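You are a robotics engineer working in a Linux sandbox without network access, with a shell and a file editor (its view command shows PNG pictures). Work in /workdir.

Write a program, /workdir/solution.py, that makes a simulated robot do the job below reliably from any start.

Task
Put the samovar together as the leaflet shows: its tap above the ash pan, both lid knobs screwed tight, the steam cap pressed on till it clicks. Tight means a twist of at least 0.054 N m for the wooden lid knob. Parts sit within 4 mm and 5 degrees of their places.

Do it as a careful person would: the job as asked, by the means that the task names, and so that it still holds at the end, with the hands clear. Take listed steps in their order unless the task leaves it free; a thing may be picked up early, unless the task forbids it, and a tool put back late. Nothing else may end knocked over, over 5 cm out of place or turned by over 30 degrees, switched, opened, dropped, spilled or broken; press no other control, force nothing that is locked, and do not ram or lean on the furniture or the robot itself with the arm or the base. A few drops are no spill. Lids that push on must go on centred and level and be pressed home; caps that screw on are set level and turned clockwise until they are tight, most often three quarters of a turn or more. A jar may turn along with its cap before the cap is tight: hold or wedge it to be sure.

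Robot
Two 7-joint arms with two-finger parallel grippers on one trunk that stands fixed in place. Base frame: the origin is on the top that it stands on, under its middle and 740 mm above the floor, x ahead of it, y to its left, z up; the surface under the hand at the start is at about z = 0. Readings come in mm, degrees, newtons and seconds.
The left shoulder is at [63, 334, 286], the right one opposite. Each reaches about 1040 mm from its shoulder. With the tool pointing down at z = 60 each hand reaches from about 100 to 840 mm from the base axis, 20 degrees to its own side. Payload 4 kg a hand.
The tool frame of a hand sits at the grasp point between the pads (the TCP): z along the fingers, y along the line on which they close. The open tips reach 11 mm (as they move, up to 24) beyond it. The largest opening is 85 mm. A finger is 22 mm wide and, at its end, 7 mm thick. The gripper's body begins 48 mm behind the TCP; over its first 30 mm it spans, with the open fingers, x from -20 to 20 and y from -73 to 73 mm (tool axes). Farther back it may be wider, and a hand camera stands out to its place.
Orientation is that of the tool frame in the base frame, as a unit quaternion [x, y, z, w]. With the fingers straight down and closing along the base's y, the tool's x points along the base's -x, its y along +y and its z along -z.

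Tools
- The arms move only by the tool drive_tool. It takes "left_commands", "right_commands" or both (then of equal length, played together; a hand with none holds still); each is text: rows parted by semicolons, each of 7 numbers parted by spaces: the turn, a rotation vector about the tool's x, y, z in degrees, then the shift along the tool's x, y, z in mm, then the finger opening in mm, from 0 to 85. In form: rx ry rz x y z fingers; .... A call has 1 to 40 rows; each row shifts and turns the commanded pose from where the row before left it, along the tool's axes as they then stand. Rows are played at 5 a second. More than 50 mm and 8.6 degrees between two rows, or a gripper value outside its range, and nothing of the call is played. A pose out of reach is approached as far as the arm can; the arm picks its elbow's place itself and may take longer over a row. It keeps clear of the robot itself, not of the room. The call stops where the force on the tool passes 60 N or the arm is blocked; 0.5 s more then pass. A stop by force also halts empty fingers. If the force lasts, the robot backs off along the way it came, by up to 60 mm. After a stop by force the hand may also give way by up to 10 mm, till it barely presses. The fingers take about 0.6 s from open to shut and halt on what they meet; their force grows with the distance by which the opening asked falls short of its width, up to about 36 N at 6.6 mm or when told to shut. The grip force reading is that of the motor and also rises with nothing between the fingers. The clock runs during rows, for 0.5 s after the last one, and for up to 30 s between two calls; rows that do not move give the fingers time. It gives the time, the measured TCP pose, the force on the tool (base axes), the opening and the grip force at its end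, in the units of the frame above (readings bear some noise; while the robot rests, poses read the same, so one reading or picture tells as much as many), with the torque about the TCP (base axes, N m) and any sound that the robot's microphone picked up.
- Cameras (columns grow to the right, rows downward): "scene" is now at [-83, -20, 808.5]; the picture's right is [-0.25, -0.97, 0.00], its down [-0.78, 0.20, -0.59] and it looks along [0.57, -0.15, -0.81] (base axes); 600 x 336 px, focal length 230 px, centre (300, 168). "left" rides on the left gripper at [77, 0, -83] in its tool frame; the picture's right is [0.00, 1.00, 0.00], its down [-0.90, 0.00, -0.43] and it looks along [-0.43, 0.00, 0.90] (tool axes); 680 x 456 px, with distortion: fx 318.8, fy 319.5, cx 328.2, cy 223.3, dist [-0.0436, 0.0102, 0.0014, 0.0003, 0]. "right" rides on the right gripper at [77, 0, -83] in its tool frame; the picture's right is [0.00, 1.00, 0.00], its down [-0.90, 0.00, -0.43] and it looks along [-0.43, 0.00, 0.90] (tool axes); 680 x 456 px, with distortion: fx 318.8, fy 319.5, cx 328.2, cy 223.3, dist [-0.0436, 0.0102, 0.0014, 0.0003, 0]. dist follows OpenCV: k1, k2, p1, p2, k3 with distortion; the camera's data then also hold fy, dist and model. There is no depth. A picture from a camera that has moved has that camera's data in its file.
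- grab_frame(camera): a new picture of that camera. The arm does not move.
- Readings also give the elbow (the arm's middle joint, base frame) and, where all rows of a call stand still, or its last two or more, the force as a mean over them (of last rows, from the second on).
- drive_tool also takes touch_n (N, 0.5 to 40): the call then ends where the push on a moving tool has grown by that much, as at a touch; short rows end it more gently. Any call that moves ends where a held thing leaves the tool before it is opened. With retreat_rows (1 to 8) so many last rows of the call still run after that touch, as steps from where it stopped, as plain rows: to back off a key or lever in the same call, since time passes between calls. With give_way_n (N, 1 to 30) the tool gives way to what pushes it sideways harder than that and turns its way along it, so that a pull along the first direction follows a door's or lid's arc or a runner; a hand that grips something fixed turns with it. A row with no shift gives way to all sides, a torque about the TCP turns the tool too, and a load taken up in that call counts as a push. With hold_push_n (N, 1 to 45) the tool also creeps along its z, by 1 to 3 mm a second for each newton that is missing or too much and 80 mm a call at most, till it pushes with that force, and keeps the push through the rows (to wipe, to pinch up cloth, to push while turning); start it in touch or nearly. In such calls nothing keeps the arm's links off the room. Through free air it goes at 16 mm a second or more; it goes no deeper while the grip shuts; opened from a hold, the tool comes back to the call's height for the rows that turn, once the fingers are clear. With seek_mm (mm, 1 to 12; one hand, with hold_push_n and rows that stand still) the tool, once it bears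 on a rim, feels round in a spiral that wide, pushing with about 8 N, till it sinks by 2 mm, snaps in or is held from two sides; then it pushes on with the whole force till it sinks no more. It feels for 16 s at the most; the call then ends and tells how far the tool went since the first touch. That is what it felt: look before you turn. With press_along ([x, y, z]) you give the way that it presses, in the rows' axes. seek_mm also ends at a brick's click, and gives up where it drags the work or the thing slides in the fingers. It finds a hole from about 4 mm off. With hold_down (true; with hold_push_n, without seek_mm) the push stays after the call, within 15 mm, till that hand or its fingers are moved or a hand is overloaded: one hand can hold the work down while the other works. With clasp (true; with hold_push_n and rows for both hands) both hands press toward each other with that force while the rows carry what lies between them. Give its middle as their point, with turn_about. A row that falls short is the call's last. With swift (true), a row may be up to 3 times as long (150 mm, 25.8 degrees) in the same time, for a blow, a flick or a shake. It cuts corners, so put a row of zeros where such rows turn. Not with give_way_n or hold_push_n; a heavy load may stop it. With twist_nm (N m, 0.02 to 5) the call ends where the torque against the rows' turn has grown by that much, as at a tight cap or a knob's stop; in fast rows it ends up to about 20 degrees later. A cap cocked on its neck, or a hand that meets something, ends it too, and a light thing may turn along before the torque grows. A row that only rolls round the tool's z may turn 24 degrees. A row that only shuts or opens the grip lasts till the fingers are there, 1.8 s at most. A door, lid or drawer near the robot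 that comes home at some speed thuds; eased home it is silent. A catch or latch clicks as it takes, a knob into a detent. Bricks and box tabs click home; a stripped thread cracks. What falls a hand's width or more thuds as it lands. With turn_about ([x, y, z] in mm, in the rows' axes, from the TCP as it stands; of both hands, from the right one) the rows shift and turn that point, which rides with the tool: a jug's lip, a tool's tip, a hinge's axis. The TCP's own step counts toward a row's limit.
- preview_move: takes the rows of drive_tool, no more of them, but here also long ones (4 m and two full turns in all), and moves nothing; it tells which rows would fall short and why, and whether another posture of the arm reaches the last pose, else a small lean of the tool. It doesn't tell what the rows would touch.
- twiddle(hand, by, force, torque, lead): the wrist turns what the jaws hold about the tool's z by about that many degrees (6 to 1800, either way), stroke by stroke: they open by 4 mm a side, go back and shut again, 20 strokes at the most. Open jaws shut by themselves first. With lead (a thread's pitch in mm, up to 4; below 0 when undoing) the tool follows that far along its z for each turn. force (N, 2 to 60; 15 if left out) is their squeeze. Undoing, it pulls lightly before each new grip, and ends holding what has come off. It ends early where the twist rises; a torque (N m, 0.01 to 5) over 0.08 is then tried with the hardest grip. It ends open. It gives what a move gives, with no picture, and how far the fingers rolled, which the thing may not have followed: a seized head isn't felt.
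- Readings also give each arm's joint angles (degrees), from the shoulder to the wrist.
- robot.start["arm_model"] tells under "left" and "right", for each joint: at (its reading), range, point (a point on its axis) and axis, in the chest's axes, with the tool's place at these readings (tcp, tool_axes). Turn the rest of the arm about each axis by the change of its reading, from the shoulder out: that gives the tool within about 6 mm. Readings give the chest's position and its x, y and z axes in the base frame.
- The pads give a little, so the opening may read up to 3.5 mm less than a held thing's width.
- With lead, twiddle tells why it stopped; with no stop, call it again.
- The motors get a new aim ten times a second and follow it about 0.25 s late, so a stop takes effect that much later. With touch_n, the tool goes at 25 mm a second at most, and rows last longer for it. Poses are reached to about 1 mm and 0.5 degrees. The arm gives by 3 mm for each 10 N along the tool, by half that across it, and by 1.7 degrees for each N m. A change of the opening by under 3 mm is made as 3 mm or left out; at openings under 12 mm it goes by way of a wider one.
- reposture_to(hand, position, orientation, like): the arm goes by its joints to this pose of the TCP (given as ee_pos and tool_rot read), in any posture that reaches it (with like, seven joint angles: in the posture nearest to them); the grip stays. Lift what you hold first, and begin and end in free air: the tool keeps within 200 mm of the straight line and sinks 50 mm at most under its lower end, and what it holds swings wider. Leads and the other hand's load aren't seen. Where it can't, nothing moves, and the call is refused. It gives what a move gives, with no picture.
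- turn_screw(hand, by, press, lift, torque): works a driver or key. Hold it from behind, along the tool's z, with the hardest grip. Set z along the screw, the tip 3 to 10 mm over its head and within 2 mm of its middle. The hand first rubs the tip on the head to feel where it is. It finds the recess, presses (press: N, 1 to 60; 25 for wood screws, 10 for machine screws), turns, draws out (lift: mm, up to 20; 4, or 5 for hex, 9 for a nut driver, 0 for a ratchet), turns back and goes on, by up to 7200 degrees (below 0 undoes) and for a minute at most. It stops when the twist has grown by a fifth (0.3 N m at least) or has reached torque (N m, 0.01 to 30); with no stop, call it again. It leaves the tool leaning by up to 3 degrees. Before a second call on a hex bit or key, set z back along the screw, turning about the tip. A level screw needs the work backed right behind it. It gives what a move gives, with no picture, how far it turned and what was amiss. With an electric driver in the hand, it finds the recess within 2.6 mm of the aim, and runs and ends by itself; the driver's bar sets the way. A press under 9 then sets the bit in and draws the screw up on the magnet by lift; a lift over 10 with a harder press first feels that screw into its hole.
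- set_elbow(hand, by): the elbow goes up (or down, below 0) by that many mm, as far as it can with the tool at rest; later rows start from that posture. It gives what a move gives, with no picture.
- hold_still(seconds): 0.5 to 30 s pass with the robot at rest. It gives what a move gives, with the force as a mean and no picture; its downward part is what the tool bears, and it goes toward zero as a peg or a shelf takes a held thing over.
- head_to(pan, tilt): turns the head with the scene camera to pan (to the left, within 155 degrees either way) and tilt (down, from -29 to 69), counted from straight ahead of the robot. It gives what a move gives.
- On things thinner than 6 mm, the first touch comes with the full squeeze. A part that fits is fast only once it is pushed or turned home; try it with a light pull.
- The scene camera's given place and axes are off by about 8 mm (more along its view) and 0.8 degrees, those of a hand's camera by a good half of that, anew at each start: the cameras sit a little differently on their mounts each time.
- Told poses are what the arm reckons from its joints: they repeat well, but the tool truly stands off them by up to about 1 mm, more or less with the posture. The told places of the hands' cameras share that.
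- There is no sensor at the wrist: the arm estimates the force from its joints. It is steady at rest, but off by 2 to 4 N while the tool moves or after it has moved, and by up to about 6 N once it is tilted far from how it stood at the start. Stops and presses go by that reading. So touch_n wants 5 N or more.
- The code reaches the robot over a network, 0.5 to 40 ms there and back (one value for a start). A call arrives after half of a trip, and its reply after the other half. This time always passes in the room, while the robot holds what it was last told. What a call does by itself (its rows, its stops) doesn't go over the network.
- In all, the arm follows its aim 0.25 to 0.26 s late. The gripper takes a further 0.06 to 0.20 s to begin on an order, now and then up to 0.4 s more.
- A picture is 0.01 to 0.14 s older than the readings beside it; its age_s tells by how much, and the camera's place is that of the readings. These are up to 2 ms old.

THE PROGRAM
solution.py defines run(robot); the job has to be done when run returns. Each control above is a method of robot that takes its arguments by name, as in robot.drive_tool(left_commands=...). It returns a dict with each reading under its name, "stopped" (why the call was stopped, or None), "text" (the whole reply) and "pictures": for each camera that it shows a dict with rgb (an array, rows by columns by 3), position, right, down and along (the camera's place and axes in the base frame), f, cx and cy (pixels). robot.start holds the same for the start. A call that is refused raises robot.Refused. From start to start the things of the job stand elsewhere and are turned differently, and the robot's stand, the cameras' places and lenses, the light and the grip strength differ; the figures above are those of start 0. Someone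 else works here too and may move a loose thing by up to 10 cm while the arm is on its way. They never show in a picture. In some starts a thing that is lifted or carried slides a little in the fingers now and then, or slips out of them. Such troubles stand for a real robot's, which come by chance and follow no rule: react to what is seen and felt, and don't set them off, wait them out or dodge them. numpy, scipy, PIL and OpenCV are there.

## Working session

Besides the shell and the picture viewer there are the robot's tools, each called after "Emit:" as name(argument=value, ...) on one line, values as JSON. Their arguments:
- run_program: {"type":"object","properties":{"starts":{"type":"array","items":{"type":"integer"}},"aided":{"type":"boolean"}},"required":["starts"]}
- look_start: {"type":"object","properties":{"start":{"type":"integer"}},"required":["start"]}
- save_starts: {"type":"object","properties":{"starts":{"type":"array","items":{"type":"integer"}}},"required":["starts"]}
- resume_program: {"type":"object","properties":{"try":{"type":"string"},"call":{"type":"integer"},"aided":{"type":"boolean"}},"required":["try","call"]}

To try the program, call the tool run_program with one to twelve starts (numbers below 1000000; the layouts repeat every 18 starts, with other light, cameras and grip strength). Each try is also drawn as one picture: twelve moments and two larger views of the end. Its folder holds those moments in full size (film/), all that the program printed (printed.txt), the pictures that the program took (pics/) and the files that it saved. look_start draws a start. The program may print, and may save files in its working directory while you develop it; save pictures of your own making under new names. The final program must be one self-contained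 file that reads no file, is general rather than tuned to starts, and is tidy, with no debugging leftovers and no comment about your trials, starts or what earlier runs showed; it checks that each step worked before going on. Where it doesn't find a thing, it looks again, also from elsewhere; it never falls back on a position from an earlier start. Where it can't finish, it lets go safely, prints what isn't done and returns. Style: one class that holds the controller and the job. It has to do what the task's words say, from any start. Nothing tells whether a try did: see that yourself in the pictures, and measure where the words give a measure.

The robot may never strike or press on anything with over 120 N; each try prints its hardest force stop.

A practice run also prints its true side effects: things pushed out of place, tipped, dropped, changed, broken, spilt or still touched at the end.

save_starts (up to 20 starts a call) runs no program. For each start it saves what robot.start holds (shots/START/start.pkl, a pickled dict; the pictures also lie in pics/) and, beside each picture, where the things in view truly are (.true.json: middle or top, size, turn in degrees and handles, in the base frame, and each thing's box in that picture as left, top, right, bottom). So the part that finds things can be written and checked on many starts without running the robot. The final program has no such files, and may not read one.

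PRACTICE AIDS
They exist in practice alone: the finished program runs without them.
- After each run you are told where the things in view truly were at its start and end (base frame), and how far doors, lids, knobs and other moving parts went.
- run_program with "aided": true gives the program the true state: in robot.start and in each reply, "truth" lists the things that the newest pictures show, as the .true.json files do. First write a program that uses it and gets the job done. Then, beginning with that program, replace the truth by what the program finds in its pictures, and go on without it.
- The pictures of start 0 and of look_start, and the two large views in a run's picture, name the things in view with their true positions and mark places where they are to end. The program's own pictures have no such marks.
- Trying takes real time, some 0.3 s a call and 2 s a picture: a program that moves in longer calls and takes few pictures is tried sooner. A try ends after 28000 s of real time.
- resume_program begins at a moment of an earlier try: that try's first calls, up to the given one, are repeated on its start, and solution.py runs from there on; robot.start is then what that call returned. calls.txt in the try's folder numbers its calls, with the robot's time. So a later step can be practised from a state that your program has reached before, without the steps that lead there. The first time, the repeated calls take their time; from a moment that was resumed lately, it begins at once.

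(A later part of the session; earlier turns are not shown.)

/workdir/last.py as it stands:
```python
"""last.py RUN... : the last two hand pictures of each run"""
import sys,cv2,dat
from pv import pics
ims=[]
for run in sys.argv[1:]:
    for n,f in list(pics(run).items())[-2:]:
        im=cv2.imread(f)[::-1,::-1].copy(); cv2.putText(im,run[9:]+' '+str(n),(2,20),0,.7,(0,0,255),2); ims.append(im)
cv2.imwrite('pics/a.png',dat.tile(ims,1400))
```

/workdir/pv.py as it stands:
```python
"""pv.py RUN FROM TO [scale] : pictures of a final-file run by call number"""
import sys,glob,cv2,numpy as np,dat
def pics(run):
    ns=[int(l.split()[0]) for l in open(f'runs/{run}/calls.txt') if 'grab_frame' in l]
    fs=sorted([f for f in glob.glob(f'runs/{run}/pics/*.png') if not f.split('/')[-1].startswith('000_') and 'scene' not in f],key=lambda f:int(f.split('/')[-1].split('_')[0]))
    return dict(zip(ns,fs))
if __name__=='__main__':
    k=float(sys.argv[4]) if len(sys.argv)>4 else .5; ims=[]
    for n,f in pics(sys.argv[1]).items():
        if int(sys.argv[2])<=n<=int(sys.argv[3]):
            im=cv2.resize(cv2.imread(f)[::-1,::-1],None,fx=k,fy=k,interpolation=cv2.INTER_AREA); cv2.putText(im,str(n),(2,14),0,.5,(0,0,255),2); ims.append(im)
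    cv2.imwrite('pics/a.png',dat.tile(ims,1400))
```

```bash
cd /workdir && python last.py 054_start373 054_start374 054_start376 054_start382
```

```text
(no output)
```

View /workdir/pics/a.png

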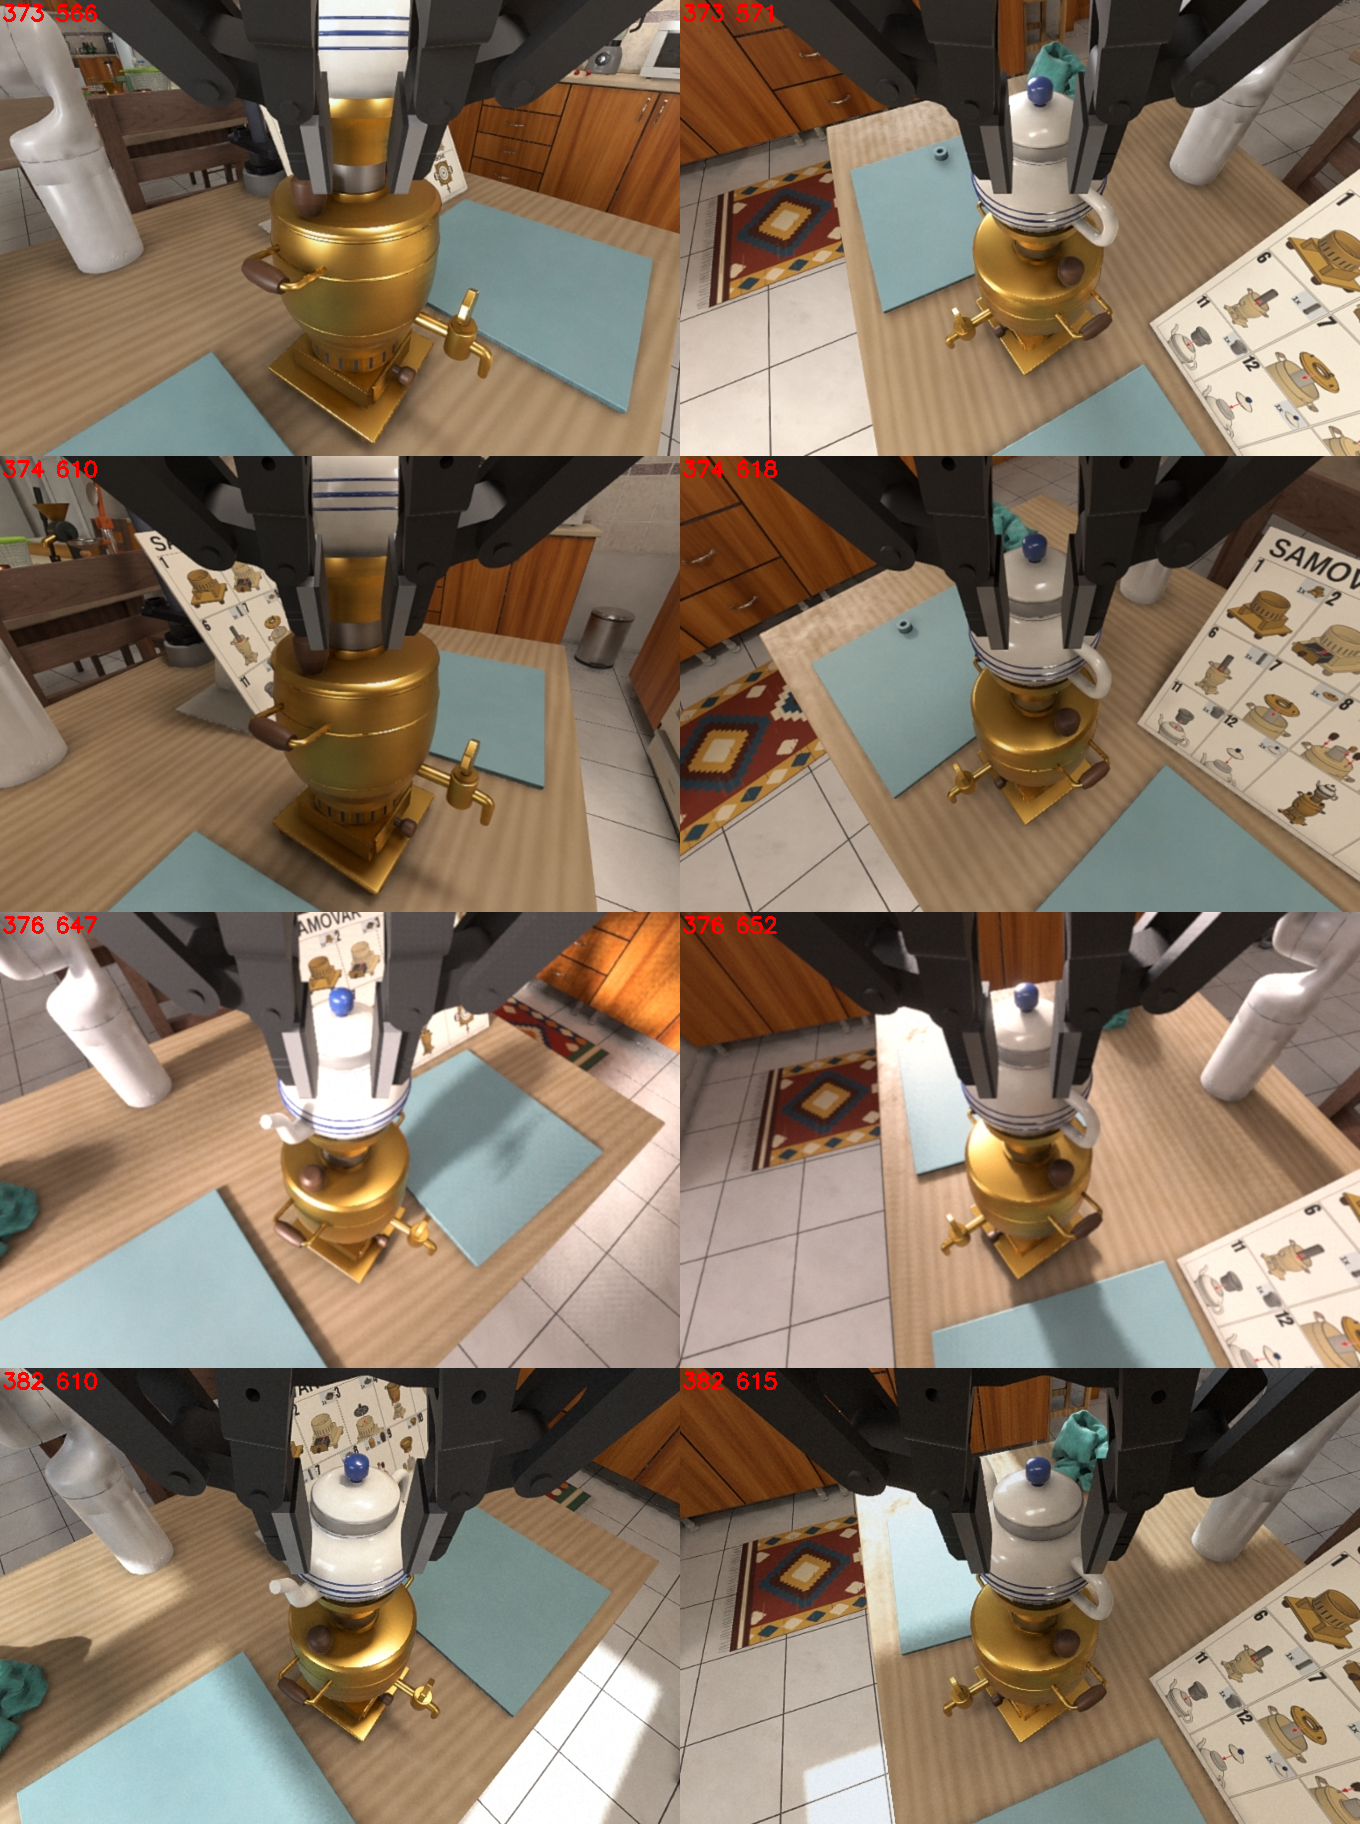

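Emit:
run_program(starts=[384,385,386,387,388,389,390,391,392,393,394,395])

```text
start 384: the program ran to its end; ended at 1270 s after 707 calls; force stops 0; side effects: none; picture: runs/055_start384/film.png
truly, at the start (base frame, mm): samovar foot middle [474.0, -153.0, 42.0], turned 97.0 degrees; fire grate middle [611.0, -449.0, 22.0], turned 91.0 degrees; samovar boiler middle [450.0, -426.0, 71.0], turned 91.0 degrees; flue pipe middle [392.0, -564.0, 83.0], turned 91.0 degrees; boiler lid middle [443.0, 37.0, 19.0], turned 88.0 degrees; teapot crown middle [572.0, 6.0, 29.0], turned 88.0 degrees; porcelain teapot middle [524.0, 188.0, 41.0], turned 178.0 degrees; tea strainer middle [648.0, 163.0, 29.0], turned 88.0 degrees; teapot lid middle [403.0, 193.0, 23.0], turned 88.0 degrees; ash pan middle [608.0, -344.0, 21.0], turned 91.0 degrees; tap plug middle [489.0, -566.0, 35.0], turned 91.0 degrees; wooden lid knob middle [646.0, -22.0, 21.0], turned 88.0 degrees; wooden lid knob middle [648.0, 33.0, 21.0], turned 88.0 degrees; steam cap middle [650.0, 88.0, 17.0], turned 88.0 degrees; boiler board middle [503.0, -450.0, 11.0], turned 91.0 degrees; samovar leaflet middle [237.0, 56.0, 133.0], turned 87.0 degrees
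truly, at the end (base frame, mm): samovar foot middle [490.0, -151.0, 42.0], turned 111.0 degrees; fire grate middle [490.0, -151.0, 76.0], turned -177.0 degrees; samovar boiler middle [514.0, -142.0, 135.0], turned 111.0 degrees; flue pipe middle [489.0, -152.0, 167.0], turned 139.0 degrees; boiler lid middle [490.0, -152.0, 201.0], turned 110.0 degrees; teapot crown middle [489.0, -153.0, 249.0], turned 79.0 degrees; porcelain teapot middle [490.0, -151.0, 295.0], turned 111.0 degrees; tea strainer middle [489.0, -151.0, 317.0], turned 78.0 degrees; teapot lid middle [488.0, -152.0, 346.0], turned 49.0 degrees; ash pan middle [507.0, -144.0, 33.0], turned 111.0 degrees; tap plug middle [577.0, -118.0, 128.0], turned 111.0 degrees; wooden lid knob middle [506.0, -197.0, 216.0], turned 41.0 degrees; wooden lid knob middle [474.0, -108.0, 216.0], turned 40.0 degrees; steam cap middle [448.0, -167.0, 212.0], turned 40.0 degrees; teal t-shirt middle [184.0, -661.0, 31.0], its own corners (two of the hem, then the upper outer ends) [[150.0, -633.0, 2.0], [208.0, -644.0, 1.0], [270.0, -629.0, 1.0], [136.0, -698.0, 1.0]], the middle of its top edge [241.0, -676.0, 22.0], 20% lying open; boiler board middle [503.0, -450.0, 11.0], turned 91.0 degrees
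Setback with the grate: it does not sit right.
Setback with the grate: nothing bears it.
The samovar is assembled.

start 385: the program ran to its end; ended at 1235 s after 677 calls; force stops 0; side effects: none; picture: runs/055_start385/film.png
truly, at the start (base frame, mm): samovar foot middle [472.0, -209.0, 42.0], turned 88.0 degrees; fire grate middle [626.0, -457.0, 22.0], turned 88.0 degrees; samovar boiler middle [466.0, -427.0, 71.0], turned 88.0 degrees; flue pipe middle [402.0, -562.0, 83.0], turned 88.0 degrees; boiler lid middle [435.0, 15.0, 19.0], turned 90.0 degrees; teapot crown middle [565.0, -10.0, 29.0], turned 90.0 degrees; porcelain teapot middle [510.0, 170.0, 41.0], turned 180.0 degrees; tea strainer middle [635.0, 150.0, 29.0], turned 90.0 degrees; teapot lid middle [389.0, 170.0, 23.0], turned 90.0 degrees; ash pan middle [628.0, -352.0, 21.0], turned 88.0 degrees; tap plug middle [499.0, -568.0, 35.0], turned 88.0 degrees; wooden lid knob middle [640.0, -35.0, 21.0], turned 90.0 degrees; wooden lid knob middle [640.0, 20.0, 21.0], turned 90.0 degrees; steam cap middle [640.0, 75.0, 17.0], turned 90.0 degrees; boiler board middle [518.0, -453.0, 11.0], turned 88.0 degrees; samovar leaflet middle [232.0, 59.0, 133.0], turned 91.0 degrees
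truly, at the end (base frame, mm): samovar foot middle [464.0, -204.0, 42.0], turned 81.0 degrees; fire grate middle [464.0, -204.0, 76.0], turned 120.0 degrees; samovar boiler middle [490.0, -209.0, 135.0], turned 81.0 degrees; flue pipe middle [464.0, -205.0, 167.0], turned 136.0 degrees; boiler lid middle [464.0, -205.0, 201.0], turned 81.0 degrees; teapot crown middle [463.0, -205.0, 249.0], turned 82.0 degrees; porcelain teapot middle [464.0, -205.0, 295.0], turned 81.0 degrees; tea strainer middle [463.0, -204.0, 317.0], turned 52.0 degrees; teapot lid middle [464.0, -204.0, 346.0], turned 51.0 degrees; ash pan middle [483.0, -207.0, 33.0], turned 81.0 degrees; wooden lid knob middle [456.0, -251.0, 216.0], turned 14.0 degrees; wooden lid knob middle [471.0, -158.0, 216.0], turned 173.0 degrees; steam cap middle [420.0, -198.0, 212.0], turned 11.0 degrees; teal t-shirt middle [184.0, -661.0, 31.0], its own corners (two of the hem, then the upper outer ends) [[150.0, -633.0, 2.0], [208.0, -644.0, 1.0], [270.0, -629.0, 1.0], [136.0, -698.0, 1.0]], the middle of its top edge [241.0, -676.0, 22.0], 20% lying open; boiler board middle [518.0, -453.0, 11.0], turned 88.0 degrees
The samovar is assembled.

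start 386: the program ran to its end; ended at 2194 s after 1047 calls; force stops 0; side effects: none; picture: runs/055_start386/film.png
truly, at the start (base frame, mm): samovar foot middle [502.0, -192.0, 42.0], turned 99.0 degrees; fire grate middle [618.0, -449.0, 22.0], turned 95.0 degrees; samovar boiler middle [456.0, -438.0, 71.0], turned 95.0 degrees; flue pipe middle [408.0, -579.0, 83.0], turned 95.0 degrees; boiler lid middle [435.0, 15.0, 19.0], turned 90.0 degrees; teapot crown middle [565.0, -10.0, 29.0], turned 90.0 degrees; porcelain teapot middle [510.0, 170.0, 41.0], turned 180.0 degrees; tea strainer middle [635.0, 150.0, 29.0], turned 90.0 degrees; teapot lid middle [389.0, 170.0, 23.0], turned 90.0 degrees; ash pan middle [608.0, -345.0, 21.0], turned 95.0 degrees; tap plug middle [505.0, -574.0, 35.0], turned 95.0 degrees; wooden lid knob middle [640.0, -35.0, 21.0], turned 90.0 degrees; wooden lid knob middle [640.0, 20.0, 21.0], turned 90.0 degrees; steam cap middle [640.0, 75.0, 17.0], turned 90.0 degrees; boiler board middle [511.0, -458.0, 11.0], turned 95.0 degrees; samovar leaflet middle [227.0, 79.0, 133.0], turned 86.0 degrees
truly, at the end (base frame, mm): samovar foot middle [502.0, -192.0, 42.0], turned 99.0 degrees; fire grate middle [502.0, -192.0, 76.0], turned 174.0 degrees; samovar boiler middle [278.0, -300.0, 96.0], turned 136.0 degrees; flue pipe middle [240.0, -284.0, 59.0], turned 112.0 degrees; boiler lid middle [217.0, -291.0, 43.0], turned 131.0 degrees; teapot crown middle [144.0, -328.0, 30.0], turned -6.0 degrees; porcelain teapot middle [505.0, 171.0, 41.0], turned -180.0 degrees; tea strainer middle [635.0, 150.0, 29.0], turned 90.0 degrees; teapot lid middle [389.0, 170.0, 23.0], turned 90.0 degrees; ash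 pan middle [521.0, -189.0, 33.0], turned 99.0 degrees; tap plug middle [-52.0, -539.0, 8.0], turned 130.0 degrees; wooden lid knob middle [234.0, -326.0, 14.0], turned -149.0 degrees; teal t-shirt middle [184.0, -661.0, 31.0], its own corners (two of the hem, then the upper outer ends) [[150.0, -633.0, 2.0], [208.0, -644.0, 1.0], [270.0, -629.0, 1.0], [136.0, -698.0, 1.0]], the middle of its top edge [241.0, -676.0, 22.0], 20% lying open; boiler board middle [511.0, -458.0, 11.0], turned 95.0 degrees
Setback with the grate: it slipped out of the fingers.
Setback with the teapot: nothing bears it.
Setback with the teapot: its base is not where it was.
Setback with the teapot: the samovar has been moved.
Stopped: the boiler cannot be found.
Not done: the boiler is not on, the tap plug is not on, the flue pipe is not on, the lid is not on, the crown is not on, the teapot is not on, the strainer is not on, the teapot lid is not on.

start 387: the program ran to its end; ended at 1053 s after 547 calls; force stops 0; side effects: none; picture: runs/055_start387/film.png
truly, at the start (base frame, mm): samovar foot middle [464.0, -176.0, 42.0], turned 68.0 degrees; fire grate middle [612.0, -452.0, 22.0], turned 92.0 degrees; samovar boiler middle [451.0, -432.0, 71.0], turned 92.0 degrees; flue pipe middle [396.0, -571.0, 83.0], turned 92.0 degrees; boiler lid middle [440.0, 23.0, 19.0], turned 92.0 degrees; teapot crown middle [571.0, 2.0, 29.0], turned 92.0 degrees; porcelain teapot middle [510.0, 180.0, 41.0], turned -178.0 degrees; tea strainer middle [635.0, 165.0, 29.0], turned 92.0 degrees; teapot lid middle [389.0, 176.0, 23.0], turned 92.0 degrees; ash pan middle [608.0, -347.0, 21.0], turned 92.0 degrees; tap plug middle [493.0, -571.0, 35.0], turned 92.0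 degrees; wooden lid knob middle [647.0, -20.0, 21.0], turned 92.0 degrees; wooden lid knob middle [645.0, 35.0, 21.0], turned 92.0 degrees; steam cap middle [643.0, 90.0, 17.0], turned 92.0 degrees; teapot board middle [518.0, 101.0, 4.0], turned 92.0 degrees; samovar leaflet middle [199.0, 64.0, 133.0], turned 93.0 degrees
truly, at the end (base frame, mm): samovar foot middle [464.0, -176.0, 42.0], turned 68.0 degrees; fire grate middle [463.0, -176.0, 76.0], turned 139.0 degrees; samovar boiler middle [488.0, -187.0, 135.0], turned 65.0 degrees; flue pipe middle [463.0, -176.0, 167.0], turned 155.0 degrees; boiler lid middle [464.0, -176.0, 201.0], turned 65.0 degrees; teapot crown middle [463.0, -176.0, 249.0], turned 70.0 degrees; porcelain teapot middle [464.0, -177.0, 295.0], turned 68.0 degrees; tea strainer middle [463.0, -177.0, 317.0], turned 70.0 degrees; teapot lid middle [463.0, -177.0, 346.0], turned 70.0 degrees; ash pan middle [481.0, -184.0, 33.0], turned 68.0 degrees; tap plug middle [549.0, -216.0, 128.0], turned 66.0 degrees; wooden lid knob middle [444.0, -218.0, 216.0], turned 178.0 degrees; wooden lid knob middle [483.0, -133.0, 216.0], turned 91.0 degrees; steam cap middle [424.0, -157.0, 212.0], turned -5.0 degrees; teal t-shirt middle [184.0, -661.0, 31.0], its own corners (two of the hem, then the upper outer ends) [[150.0, -633.0, 2.0], [208.0, -644.0, 1.0], [270.0, -629.0, 1.0], [136.0, -698.0, 1.0]], the middle of its top edge [241.0, -676.0, 22.0], 20% lying open; boiler board middle [504.0, -455.0, 11.0], turned 92.0 degrees
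The samovar is assembled.

start 388: the program ran to its end; ended at 1024 s after 529 calls; force stops 0; side effects: none; picture: runs/055_start388/film.png
truly, at the start (base frame, mm): samovar foot middle [484.0, -212.0, 42.0], turned 90.0 degrees; fire grate middle [623.0, -450.0, 22.0], turned 90.0 degrees; samovar boiler middle [462.0, -425.0, 71.0], turned 90.0 degrees; flue pipe middle [403.0, -562.0, 83.0], turned 90.0 degrees; boiler lid middle [435.0, 15.0, 19.0], turned 90.0 degrees; teapot crown middle [565.0, -10.0, 29.0], turned 90.0 degrees; porcelain teapot middle [510.0, 170.0, 41.0], turned -180.0 degrees; tea strainer middle [635.0, 150.0, 29.0], turned 90.0 degrees; teapot lid middle [389.0, 170.0, 23.0], turned 90.0 degrees; ash pan middle [622.0, -345.0, 21.0], turned 90.0 degrees; tap plug middle [500.0, -565.0, 35.0], turned 90.0 degrees; wooden lid knob middle [640.0, -35.0, 21.0], turned 90.0 degrees; wooden lid knob middle [640.0, 20.0, 21.0], turned 90.0 degrees; steam cap middle [640.0, 75.0, 17.0], turned 90.0 degrees; boiler board middle [515.0, -450.0, 11.0], turned 90.0 degrees; teal t-shirt middle [184.0, -661.0, 31.0], its own corners (two of the hem, then the upper outer ends) [[150.0, -633.0, 2.0], [208.0, -644.0, 1.0], [270.0, -629.0, 1.0], [136.0, -698.0, 1.0]], the middle of its top edge [241.0, -676.0, 22.0], 20% lying open
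truly, at the end (base frame, mm): samovar foot middle [484.0, -212.0, 42.0], turned 90.0 degrees; samovar boiler middle [512.0, -211.0, 135.0], turned 90.0 degrees; boiler lid middle [485.0, -211.0, 201.0], turned 91.0 degrees; teapot crown middle [484.0, -212.0, 249.0], turned 59.0 degrees; porcelain teapot middle [484.0, -212.0, 295.0], turned 89.0 degrees; tea strainer middle [482.0, -213.0, 317.0], turned 59.0 degrees; teapot lid middle [483.0, -213.0, 346.0], turned 59.0 degrees; wooden lid knob middle [486.0, -258.0, 216.0], turned 31.0 degrees; wooden lid knob middle [484.0, -164.0, 216.0], turned 120.0 degrees; steam cap middle [441.0, -212.0, 212.0], turned 21.0 degrees; teal t-shirt middle [184.0, -661.0, 31.0], its own corners (two of the hem, then the upper outer ends) [[150.0, -633.0, 2.0], [208.0, -644.0, 1.0], [270.0, -629.0, 1.0], [136.0, -698.0, 1.0]], the middle of its top edge [241.0, -676.0, 22.0], 20% lying open; boiler board middle [515.0, -450.0, 11.0], turned 90.0 degrees
The samovar is assembled.

start 389: the program ran to its end; ended at 1078 s after 566 calls; force stops 0; side effects: none; picture: runs/055_start389/film.png
truly, at the start (base frame, mm): samovar foot middle [516.0, -187.0, 42.0], turned 87.0 degrees; fire grate middle [613.0, -456.0, 22.0], turned 89.0 degrees; samovar boiler middle [453.0, -430.0, 71.0], turned 89.0 degrees; flue pipe middle [392.0, -566.0, 83.0], turned 89.0 degrees; boiler lid middle [435.0, 15.0, 19.0], turned 90.0 degrees; teapot crown middle [565.0, -10.0, 29.0], turned 90.0 degrees; porcelain teapot middle [510.0, 170.0, 41.0], turned 180.0 degrees; tea strainer middle [635.0, 150.0, 29.0], turned 90.0 degrees; teapot lid middle [389.0, 170.0, 23.0], turned 90.0 degrees; ash pan middle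 [613.0, -351.0, 21.0], turned 89.0 degrees; tap plug middle [489.0, -570.0, 35.0], turned 89.0 degrees; wooden lid knob middle [640.0, -35.0, 21.0], turned 90.0 degrees; wooden lid knob middle [640.0, 20.0, 21.0], turned 90.0 degrees; steam cap middle [640.0, 75.0, 17.0], turned 90.0 degrees; boiler board middle [505.0, -455.0, 11.0], turned 89.0 degrees; samovar leaflet middle [227.0, 57.0, 133.0], turned 89.0 degrees
truly, at the end (base frame, mm): samovar foot middle [516.0, -186.0, 42.0], turned 87.0 degrees; fire grate middle [515.0, -186.0, 76.0], turned 122.0 degrees; samovar boiler middle [541.0, -188.0, 135.0], turned 86.0 degrees; flue pipe middle [514.0, -186.0, 167.0], turned 166.0 degrees; boiler lid middle [514.0, -186.0, 201.0], turned 84.0 degrees; teapot crown middle [514.0, -186.0, 249.0], turned 56.0 degrees; porcelain teapot middle [514.0, -186.0, 295.0], turned 86.0 degrees; tea strainer middle [514.0, -186.0, 317.0], turned 56.0 degrees; teapot lid middle [514.0, -186.0, 346.0], turned 56.0 degrees; ash pan middle [535.0, -188.0, 33.0], turned 87.0 degrees; wooden lid knob middle [510.0, -233.0, 216.0], turned 18.0 degrees; wooden lid knob middle [519.0, -139.0, 216.0], turned 108.0 degrees; steam cap middle [471.0, -182.0, 212.0], turned 152.0 degrees; teal t-shirt middle [184.0, -661.0, 31.0], its own corners (two of the hem, then the upper outer ends) [[150.0, -633.0, 2.0], [208.0, -644.0, 1.0], [270.0, -629.0, 1.0], [136.0, -698.0, 1.0]], the middle of its top edge [241.0, -676.0, 22.0], 20% lying open; boiler board middle [505.0, -455.0, 11.0], turned 89.0 degrees
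Setback with the tap plug: it stands a little differently than was thought.
Setback with the flue pipe: it slipped out of the fingers.
The samovar is assembled.

start 390: the program ran to its end; ended at 1176 s after 621 calls; force stops 0; side effects: none; picture: runs/055_start390/film.png
truly, at the start (base frame, mm): samovar foot middle [493.0, -167.0, 42.0], turned 80.0 degrees; fire grate middle [615.0, -440.0, 22.0], turned 93.0 degrees; samovar boiler middle [453.0, -425.0, 71.0], turned 93.0 degrees; flue pipe middle [402.0, -565.0, 83.0], turned 93.0 degrees; boiler lid middle [435.0, 15.0, 19.0], turned 90.0 degrees; teapot crown middle [565.0, -10.0, 29.0], turned 90.0 degrees; porcelain teapot middle [510.0, 170.0, 41.0], turned 180.0 degrees; tea strainer middle [635.0, 150.0, 29.0], turned 90.0 degrees; teapot lid middle [389.0, 170.0, 23.0], turned 90.0 degrees; ash pan middle [608.0, -336.0, 21.0], turned 93.0 degrees; tap plug middle [499.0, -562.0, 35.0], turned 93.0 degrees; wooden lid knob middle [640.0, -35.0, 21.0], turned 90.0 degrees; wooden lid knob middle [640.0, 20.0, 21.0], turned 90.0 degrees; steam cap middle [640.0, 75.0, 17.0], turned 90.0 degrees; boiler board middle [507.0, -447.0, 11.0], turned 93.0 degrees; samovar leaflet middle [219.0, 69.0, 133.0], turned 85.0 degrees
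truly, at the end (base frame, mm): samovar foot middle [493.0, -167.0, 42.0], turned 80.0 degrees; fire grate middle [494.0, -167.0, 76.0], turned 115.0 degrees; samovar boiler middle [519.0, -171.0, 135.0], turned 81.0 degrees; flue pipe middle [492.0, -167.0, 167.0], turned 171.0 degrees; boiler lid middle [492.0, -167.0, 201.0], turned 81.0 degrees; teapot crown middle [492.0, -167.0, 249.0], turned 80.0 degrees; porcelain teapot middle [494.0, -167.0, 295.0], turned 79.0 degrees; tea strainer middle [492.0, -167.0, 317.0], turned 79.0 degrees; teapot lid middle [493.0, -167.0, 346.0], turned 50.0 degrees; ash pan middle [512.0, -170.0, 33.0], turned 80.0 degrees; tap plug middle [586.0, -182.0, 128.0], turned 81.0 degrees; wooden lid knob middle [484.0, -213.0, 216.0], turned 9.0 degrees; wooden lid knob middle [499.0, -121.0, 216.0], turned 168.0 degrees; steam cap middle [448.0, -160.0, 212.0], turned 10.0 degrees; teal t-shirt middle [184.0, -661.0, 31.0], its own corners (two of the hem, then the upper outer ends) [[150.0, -633.0, 2.0], [208.0, -644.0, 1.0], [270.0, -629.0, 1.0], [136.0, -698.0, 1.0]], the middle of its top edge [241.0, -676.0, 22.0], 20% lying open; boiler board middle [507.0, -447.0, 11.0], turned 93.0 degrees
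The samovar is assembled.

start 391: the program ran to its end; ended at 1063 s after 563 calls; force stops 0; side effects: none; picture: runs/055_start391/film.png
truly, at the start (base frame, mm): samovar foot middle [474.0, -192.0, 42.0], turned 101.0 degrees; fire grate middle [628.0, -447.0, 22.0], turned 91.0 degrees; samovar boiler middle [466.0, -425.0, 71.0], turned 91.0 degrees; flue pipe middle [410.0, -564.0, 83.0], turned 91.0 degrees; boiler lid middle [448.0, 21.0, 19.0], turned 93.0 degrees; teapot crown middle [579.0, 2.0, 29.0], turned 93.0 degrees; porcelain teapot middle [517.0, 179.0, 41.0], turned -177.0 degrees; tea strainer middle [642.0, 165.0, 29.0], turned 93.0 degrees; teapot lid middle [396.0, 174.0, 23.0], turned 93.0 degrees; ash pan middle [624.0, -342.0, 21.0], turned 91.0 degrees; tap plug middle [507.0, -565.0, 35.0], turned 91.0 degrees; wooden lid knob middle [655.0, -20.0, 21.0], turned 93.0 degrees; wooden lid knob middle [653.0, 35.0, 21.0], turned 93.0 degrees; steam cap middle [651.0, 90.0, 17.0], turned 93.0 degrees; boiler board middle [520.0, -449.0, 11.0], turned 91.0 degrees; samovar leaflet middle [238.0, 101.0, 133.0], turned 90.0 degrees
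truly, at the end (base frame, mm): samovar foot middle [474.0, -192.0, 42.0], turned 101.0 degrees; samovar boiler middle [501.0, -185.0, 135.0], turned 103.0 degrees; boiler lid middle [476.0, -190.0, 201.0], turned 102.0 degrees; teapot crown middle [475.0, -191.0, 249.0], turned 73.0 degrees; porcelain teapot middle [474.0, -191.0, 295.0], turned 100.0 degrees; tea strainer middle [473.0, -192.0, 317.0], turned 72.0 degrees; teapot lid middle [473.0, -193.0, 346.0], turned 42.0 degrees; ash pan middle [493.0, -189.0, 33.0], turned 101.0 degrees; wooden lid knob middle [486.0, -236.0, 216.0], turned 42.0 degrees; wooden lid knob middle [466.0, -144.0, 216.0], turned 44.0 degrees; steam cap middle [433.0, -200.0, 212.0], turned 33.0 degrees; teal t-shirt middle [184.0, -661.0, 31.0], its own corners (two of the hem, then the upper outer ends) [[150.0, -633.0, 2.0], [208.0, -644.0, 1.0], [270.0, -629.0, 1.0], [136.0, -698.0, 1.0]], the middle of its top edge [241.0, -676.0, 22.0], 20% lying open; boiler board middle [520.0, -449.0, 11.0], turned 91.0 degrees
The samovar is assembled.

start 392: the program ran to its end; ended at 1034 s after 535 calls; force stops 0; side effects: none; picture: runs/055_start392/film.png
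truly, at the start (base frame, mm): samovar foot middle [496.0, -201.0, 42.0], turned 83.0 degrees; fire grate middle [619.0, -459.0, 22.0], turned 89.0 degrees; samovar boiler middle [459.0, -430.0, 71.0], turned 89.0 degrees; flue pipe middle [397.0, -566.0, 83.0], turned 89.0 degrees; boiler lid middle [435.0, 15.0, 19.0], turned 90.0 degrees; teapot crown middle [565.0, -10.0, 29.0], turned 90.0 degrees; porcelain teapot middle [510.0, 170.0, 41.0], turned 180.0 degrees; tea strainer middle [635.0, 150.0, 29.0], turned 90.0 degrees; teapot lid middle [389.0, 170.0, 23.0], turned 90.0 degrees; ash pan middle [621.0, -354.0, 21.0], turned 89.0 degrees; tap plug middle [494.0, -571.0, 35.0], turned 89.0 degrees; wooden lid knob middle [640.0, -35.0, 21.0], turned 90.0 degrees; wooden lid knob middle [640.0, 20.0, 21.0], turned 90.0 degrees; steam cap middle [640.0, 75.0, 17.0], turned 90.0 degrees; boiler board middle [511.0, -457.0, 11.0], turned 89.0 degrees; teapot board middle [515.0, 90.0, 4.0], turned 90.0 degrees
truly, at the end (base frame, mm): samovar foot middle [496.0, -201.0, 42.0], turned 83.0 degrees; fire grate middle [495.0, -201.0, 76.0], turned 119.0 degrees; samovar boiler middle [524.0, -203.0, 135.0], turned 84.0 degrees; flue pipe middle [497.0, -200.0, 167.0], turned 141.0 degrees; boiler lid middle [497.0, -200.0, 201.0], turned 85.0 degrees; teapot crown middle [497.0, -200.0, 249.0], turned 53.0 degrees; porcelain teapot middle [497.0, -201.0, 295.0], turned 83.0 degrees; tea strainer middle [497.0, -201.0, 317.0], turned 83.0 degrees; teapot lid middle [497.0, -202.0, 346.0], turned 53.0 degrees; ash pan middle [514.0, -203.0, 33.0], turned 83.0 degrees; wooden lid knob middle [493.0, -247.0, 216.0], turned 20.0 degrees; wooden lid knob middle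 [501.0, -154.0, 216.0], turned 108.0 degrees; steam cap middle [454.0, -197.0, 212.0], turned 16.0 degrees; teal t-shirt middle [184.0, -661.0, 31.0], its own corners (two of the hem, then the upper outer ends) [[150.0, -633.0, 2.0], [208.0, -644.0, 1.0], [270.0, -629.0, 1.0], [136.0, -698.0, 1.0]], the middle of its top edge [241.0, -676.0, 22.0], 20% lying open; boiler board middle [511.0, -457.0, 11.0], turned 89.0 degrees
The samovar is assembled.

start 393: the program ran to its end; ended at 1556 s after 833 calls; force stops 0; side effects: none; picture: runs/055_start393/film.png
truly, at the start (base frame, mm): samovar foot middle [505.0, -216.0, 42.0], turned 91.0 degrees; fire grate middle [610.0, -456.0, 22.0], turned 91.0 degrees; samovar boiler middle [449.0, -434.0, 71.0], turned 91.0 degrees; flue pipe middle [392.0, -572.0, 83.0], turned 91.0 degrees; boiler lid middle [448.0, 12.0, 19.0], turned 90.0 degrees; teapot crown middle [578.0, -13.0, 29.0], turned 90.0 degrees; porcelain teapot middle [523.0, 167.0, 41.0], turned -180.0 degrees; tea strainer middle [648.0, 147.0, 29.0], turned 90.0 degrees; teapot lid middle [402.0, 167.0, 23.0], turned 90.0 degrees; ash pan middle [608.0, -351.0, 21.0], turned 91.0 degrees; tap plug middle [489.0, -573.0, 35.0], turned 91.0 degrees; wooden lid knob middle [653.0, -38.0, 21.0], turned 90.0 degrees; wooden lid knob middle [653.0, 17.0, 21.0], turned 90.0 degrees; steam cap middle [653.0, 72.0, 17.0], turned 90.0 degrees; boiler board middle [502.0, -458.0, 11.0], turned 91.0 degrees; samovar leaflet middle [233.0, 144.0, 133.0], turned 87.0 degrees
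truly, at the end (base frame, mm): samovar foot middle [505.0, -216.0, 42.0], turned 91.0 degrees; samovar boiler middle [533.0, -215.0, 135.0], turned 92.0 degrees; flue pipe middle [506.0, -216.0, 167.0], turned 55.0 degrees; boiler lid middle [506.0, -217.0, 201.0], turned 92.0 degrees; teapot crown middle [506.0, -217.0, 249.0], turned 160.0 degrees; porcelain teapot middle [507.0, -216.0, 295.0], turned 91.0 degrees; tea strainer middle [505.0, -216.0, 317.0], turned 91.0 degrees; teapot lid middle [505.0, -216.0, 346.0], turned 24.0 degrees; tap plug middle [600.0, -212.0, 128.0], turned 92.0 degrees; wooden lid knob middle [508.0, -264.0, 216.0], turned 26.0 degrees; wooden lid knob middle [505.0, -170.0, 216.0], turned 115.0 degrees; teal t-shirt middle [184.0, -661.0, 31.0], its own corners (two of the hem, then the upper outer ends) [[150.0, -633.0, 2.0], [208.0, -644.0, 1.0], [270.0, -629.0, 1.0], [136.0, -698.0, 1.0]], the middle of its top edge [241.0, -676.0, 22.0], 20% lying open; boiler board middle [502.0, -458.0, 11.0], turned 91.0 degrees
Setback with the flue pipe: it slipped out of the fingers.
Setback with the crown: it slipped out of the fingers.
Setback with the teapot: it has turned in the fingers.
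Setback with the teapot: it is not where it was.
The samovar is assembled.

start 394: the program ran to its end; ended at 1088 s after 580 calls; force stops 0; side effects: none; picture: runs/055_start394/film.png
truly, at the start (base frame, mm): samovar foot middle [514.0, -176.0, 42.0], turned 109.0 degrees; fire grate middle [618.0, -460.0, 22.0], turned 92.0 degrees; samovar boiler middle [457.0, -439.0, 71.0], turned 92.0 degrees; flue pipe middle [402.0, -578.0, 83.0], turned 92.0 degrees; boiler lid middle [433.0, 20.0, 19.0], turned 89.0 degrees; teapot crown middle [563.0, -8.0, 29.0], turned 89.0 degrees; porcelain teapot middle [512.0, 173.0, 41.0], turned 179.0 degrees; tea strainer middle [636.0, 150.0, 29.0], turned 89.0 degrees; teapot lid middle [391.0, 176.0, 23.0], turned 89.0 degrees; ash pan middle [614.0, -355.0, 21.0], turned 92.0 degrees; tap plug middle [499.0, -578.0, 35.0], turned 92.0 degrees; wooden lid knob middle [637.0, -35.0, 21.0], turned 89.0 degrees; wooden lid knob middle [638.0, 20.0, 21.0], turned 89.0 degrees; steam cap middle [640.0, 75.0, 17.0], turned 89.0 degrees; boiler board middle [511.0, -463.0, 11.0], turned 92.0 degrees; samovar leaflet middle [238.0, 151.0, 133.0], turned 90.0 degrees
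truly, at the end (base frame, mm): samovar foot middle [514.0, -176.0, 42.0], turned 109.0 degrees; fire grate middle [514.0, -176.0, 76.0], turned 109.0 degrees; samovar boiler middle [540.0, -168.0, 135.0], turned 107.0 degrees; flue pipe middle [514.0, -176.0, 167.0], turned 138.0 degrees; boiler lid middle [514.0, -176.0, 201.0], turned 107.0 degrees; teapot crown middle [515.0, -177.0, 249.0], turned 77.0 degrees; porcelain teapot middle [515.0, -176.0, 295.0], turned 109.0 degrees; tea strainer middle [514.0, -177.0, 317.0], turned 78.0 degrees; teapot lid middle [514.0, -177.0, 346.0], turned 48.0 degrees; ash pan middle [532.0, -169.0, 33.0], turned 109.0 degrees; tap plug middle [605.0, -148.0, 128.0], turned 109.0 degrees; wooden lid knob middle [528.0, -221.0, 216.0], turned 36.0 degrees; wooden lid knob middle [500.0, -131.0, 216.0], turned 45.0 degrees; steam cap middle [472.0, -189.0, 212.0], turned 42.0 degrees; teal t-shirt middle [184.0, -661.0, 31.0], its own corners (two of the hem, then the upper outer ends) [[150.0, -633.0, 2.0], [208.0, -644.0, 1.0], [270.0, -629.0, 1.0], [136.0, -698.0, 1.0]], the middle of its top edge [241.0, -676.0, 22.0], 20% lying open; boiler board middle [510.0, -463.0, 11.0], turned 92.0 degrees
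The samovar is assembled.

start 395: the program ran to its end; ended at 1137 s after 579 calls; force stops 0; side effects: none; picture: runs/055_start395/film.png
truly, at the start (base frame, mm): samovar foot middle [499.0, -180.0, 42.0], turned 57.0 degrees; fire grate middle [623.0, -450.0, 22.0], turned 90.0 degrees; samovar boiler middle [462.0, -425.0, 71.0], turned 90.0 degrees; flue pipe middle [403.0, -562.0, 83.0], turned 90.0 degrees; boiler lid middle [427.0, 24.0, 19.0], turned 88.0 degrees; teapot crown middle [556.0, -6.0, 29.0], turned 88.0 degrees; porcelain teapot middle [508.0, 176.0, 41.0], turned 178.0 degrees; tea strainer middle [632.0, 152.0, 29.0], turned 88.0 degrees; teapot lid middle [387.0, 181.0, 23.0], turned 88.0 degrees; ash pan middle [622.0, -345.0, 21.0], turned 90.0 degrees; tap plug middle [500.0, -565.0, 35.0], turned 90.0 degrees; wooden lid knob middle [630.0, -33.0, 21.0], turned 88.0 degrees; wooden lid knob middle [632.0, 22.0, 21.0], turned 88.0 degrees; steam cap middle [635.0, 76.0, 17.0], turned 88.0 degrees; boiler board middle [515.0, -450.0, 11.0], turned 90.0 degrees; teapot board middle [510.0, 96.0, 4.0], turned 88.0 degrees
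truly, at the end (base frame, mm): samovar foot middle [499.0, -180.0, 42.0], turned 57.0 degrees; fire grate middle [499.0, -180.0, 76.0], turned 129.0 degrees; samovar boiler middle [521.0, -194.0, 135.0], turned 57.0 degrees; flue pipe middle [498.0, -179.0, 167.0], turned 147.0 degrees; boiler lid middle [499.0, -180.0, 201.0], turned 57.0 degrees; teapot crown middle [499.0, -179.0, 249.0], turned 84.0 degrees; porcelain teapot middle [500.0, -180.0, 295.0], turned 57.0 degrees; tea strainer middle [499.0, -180.0, 317.0], turned 86.0 degrees; teapot lid middle [498.0, -180.0, 346.0], turned 54.0 degrees; ash pan middle [515.0, -191.0, 33.0], turned 57.0 degrees; wooden lid knob middle [473.0, -219.0, 216.0], turned 172.0 degrees; wooden lid knob middle [524.0, -140.0, 216.0], turned 80.0 degrees; steam cap middle [462.0, -156.0, 212.0], turned -11.0 degrees; teal t-shirt middle [184.0, -661.0, 31.0], its own corners (two of the hem, then the upper outer ends) [[150.0, -633.0, 2.0], [208.0, -644.0, 1.0], [270.0, -629.0, 1.0], [136.0, -698.0, 1.0]], the middle of its top edge [241.0, -676.0, 22.0], 20% lying open; boiler board middle [515.0, -450.0, 11.0], turned 90.0 degrees
The samovar is assembled.
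```

```bash
cd /workdir && cmp solution.py final_054.py && echo same; cat runs/055_start386/printed.txt; grep -n "" runs/055_start386/calls.txt | sed -n 1,3p | cut -c1-250; grep -c "" runs/055_start386/calls.txt; grep -n twiddle runs/055_start386/calls.txt | tail -2 | cut -c1-200
```

```text
same
Setback with the grate: it slipped out of the fingers.
Setback with the teapot: nothing bears it.
Setback with the teapot: its base is not where it was.
Setback with the teapot: the samovar has been moved.
Stopped: the boiler cannot be found.
Not done: the boiler is not on, the tap plug is not on, the flue pipe is not on, the lid is not on, the crown is not on, the teapot is not on, the strainer is not on, the teapot lid is not on.
1:1 2.1 s drive_tool
2:2 4.4 s drive_tool
3:3 8.5 s reposture_to
1047
444:444 917.3 s twiddle
446:446 929.4 s twiddle
```

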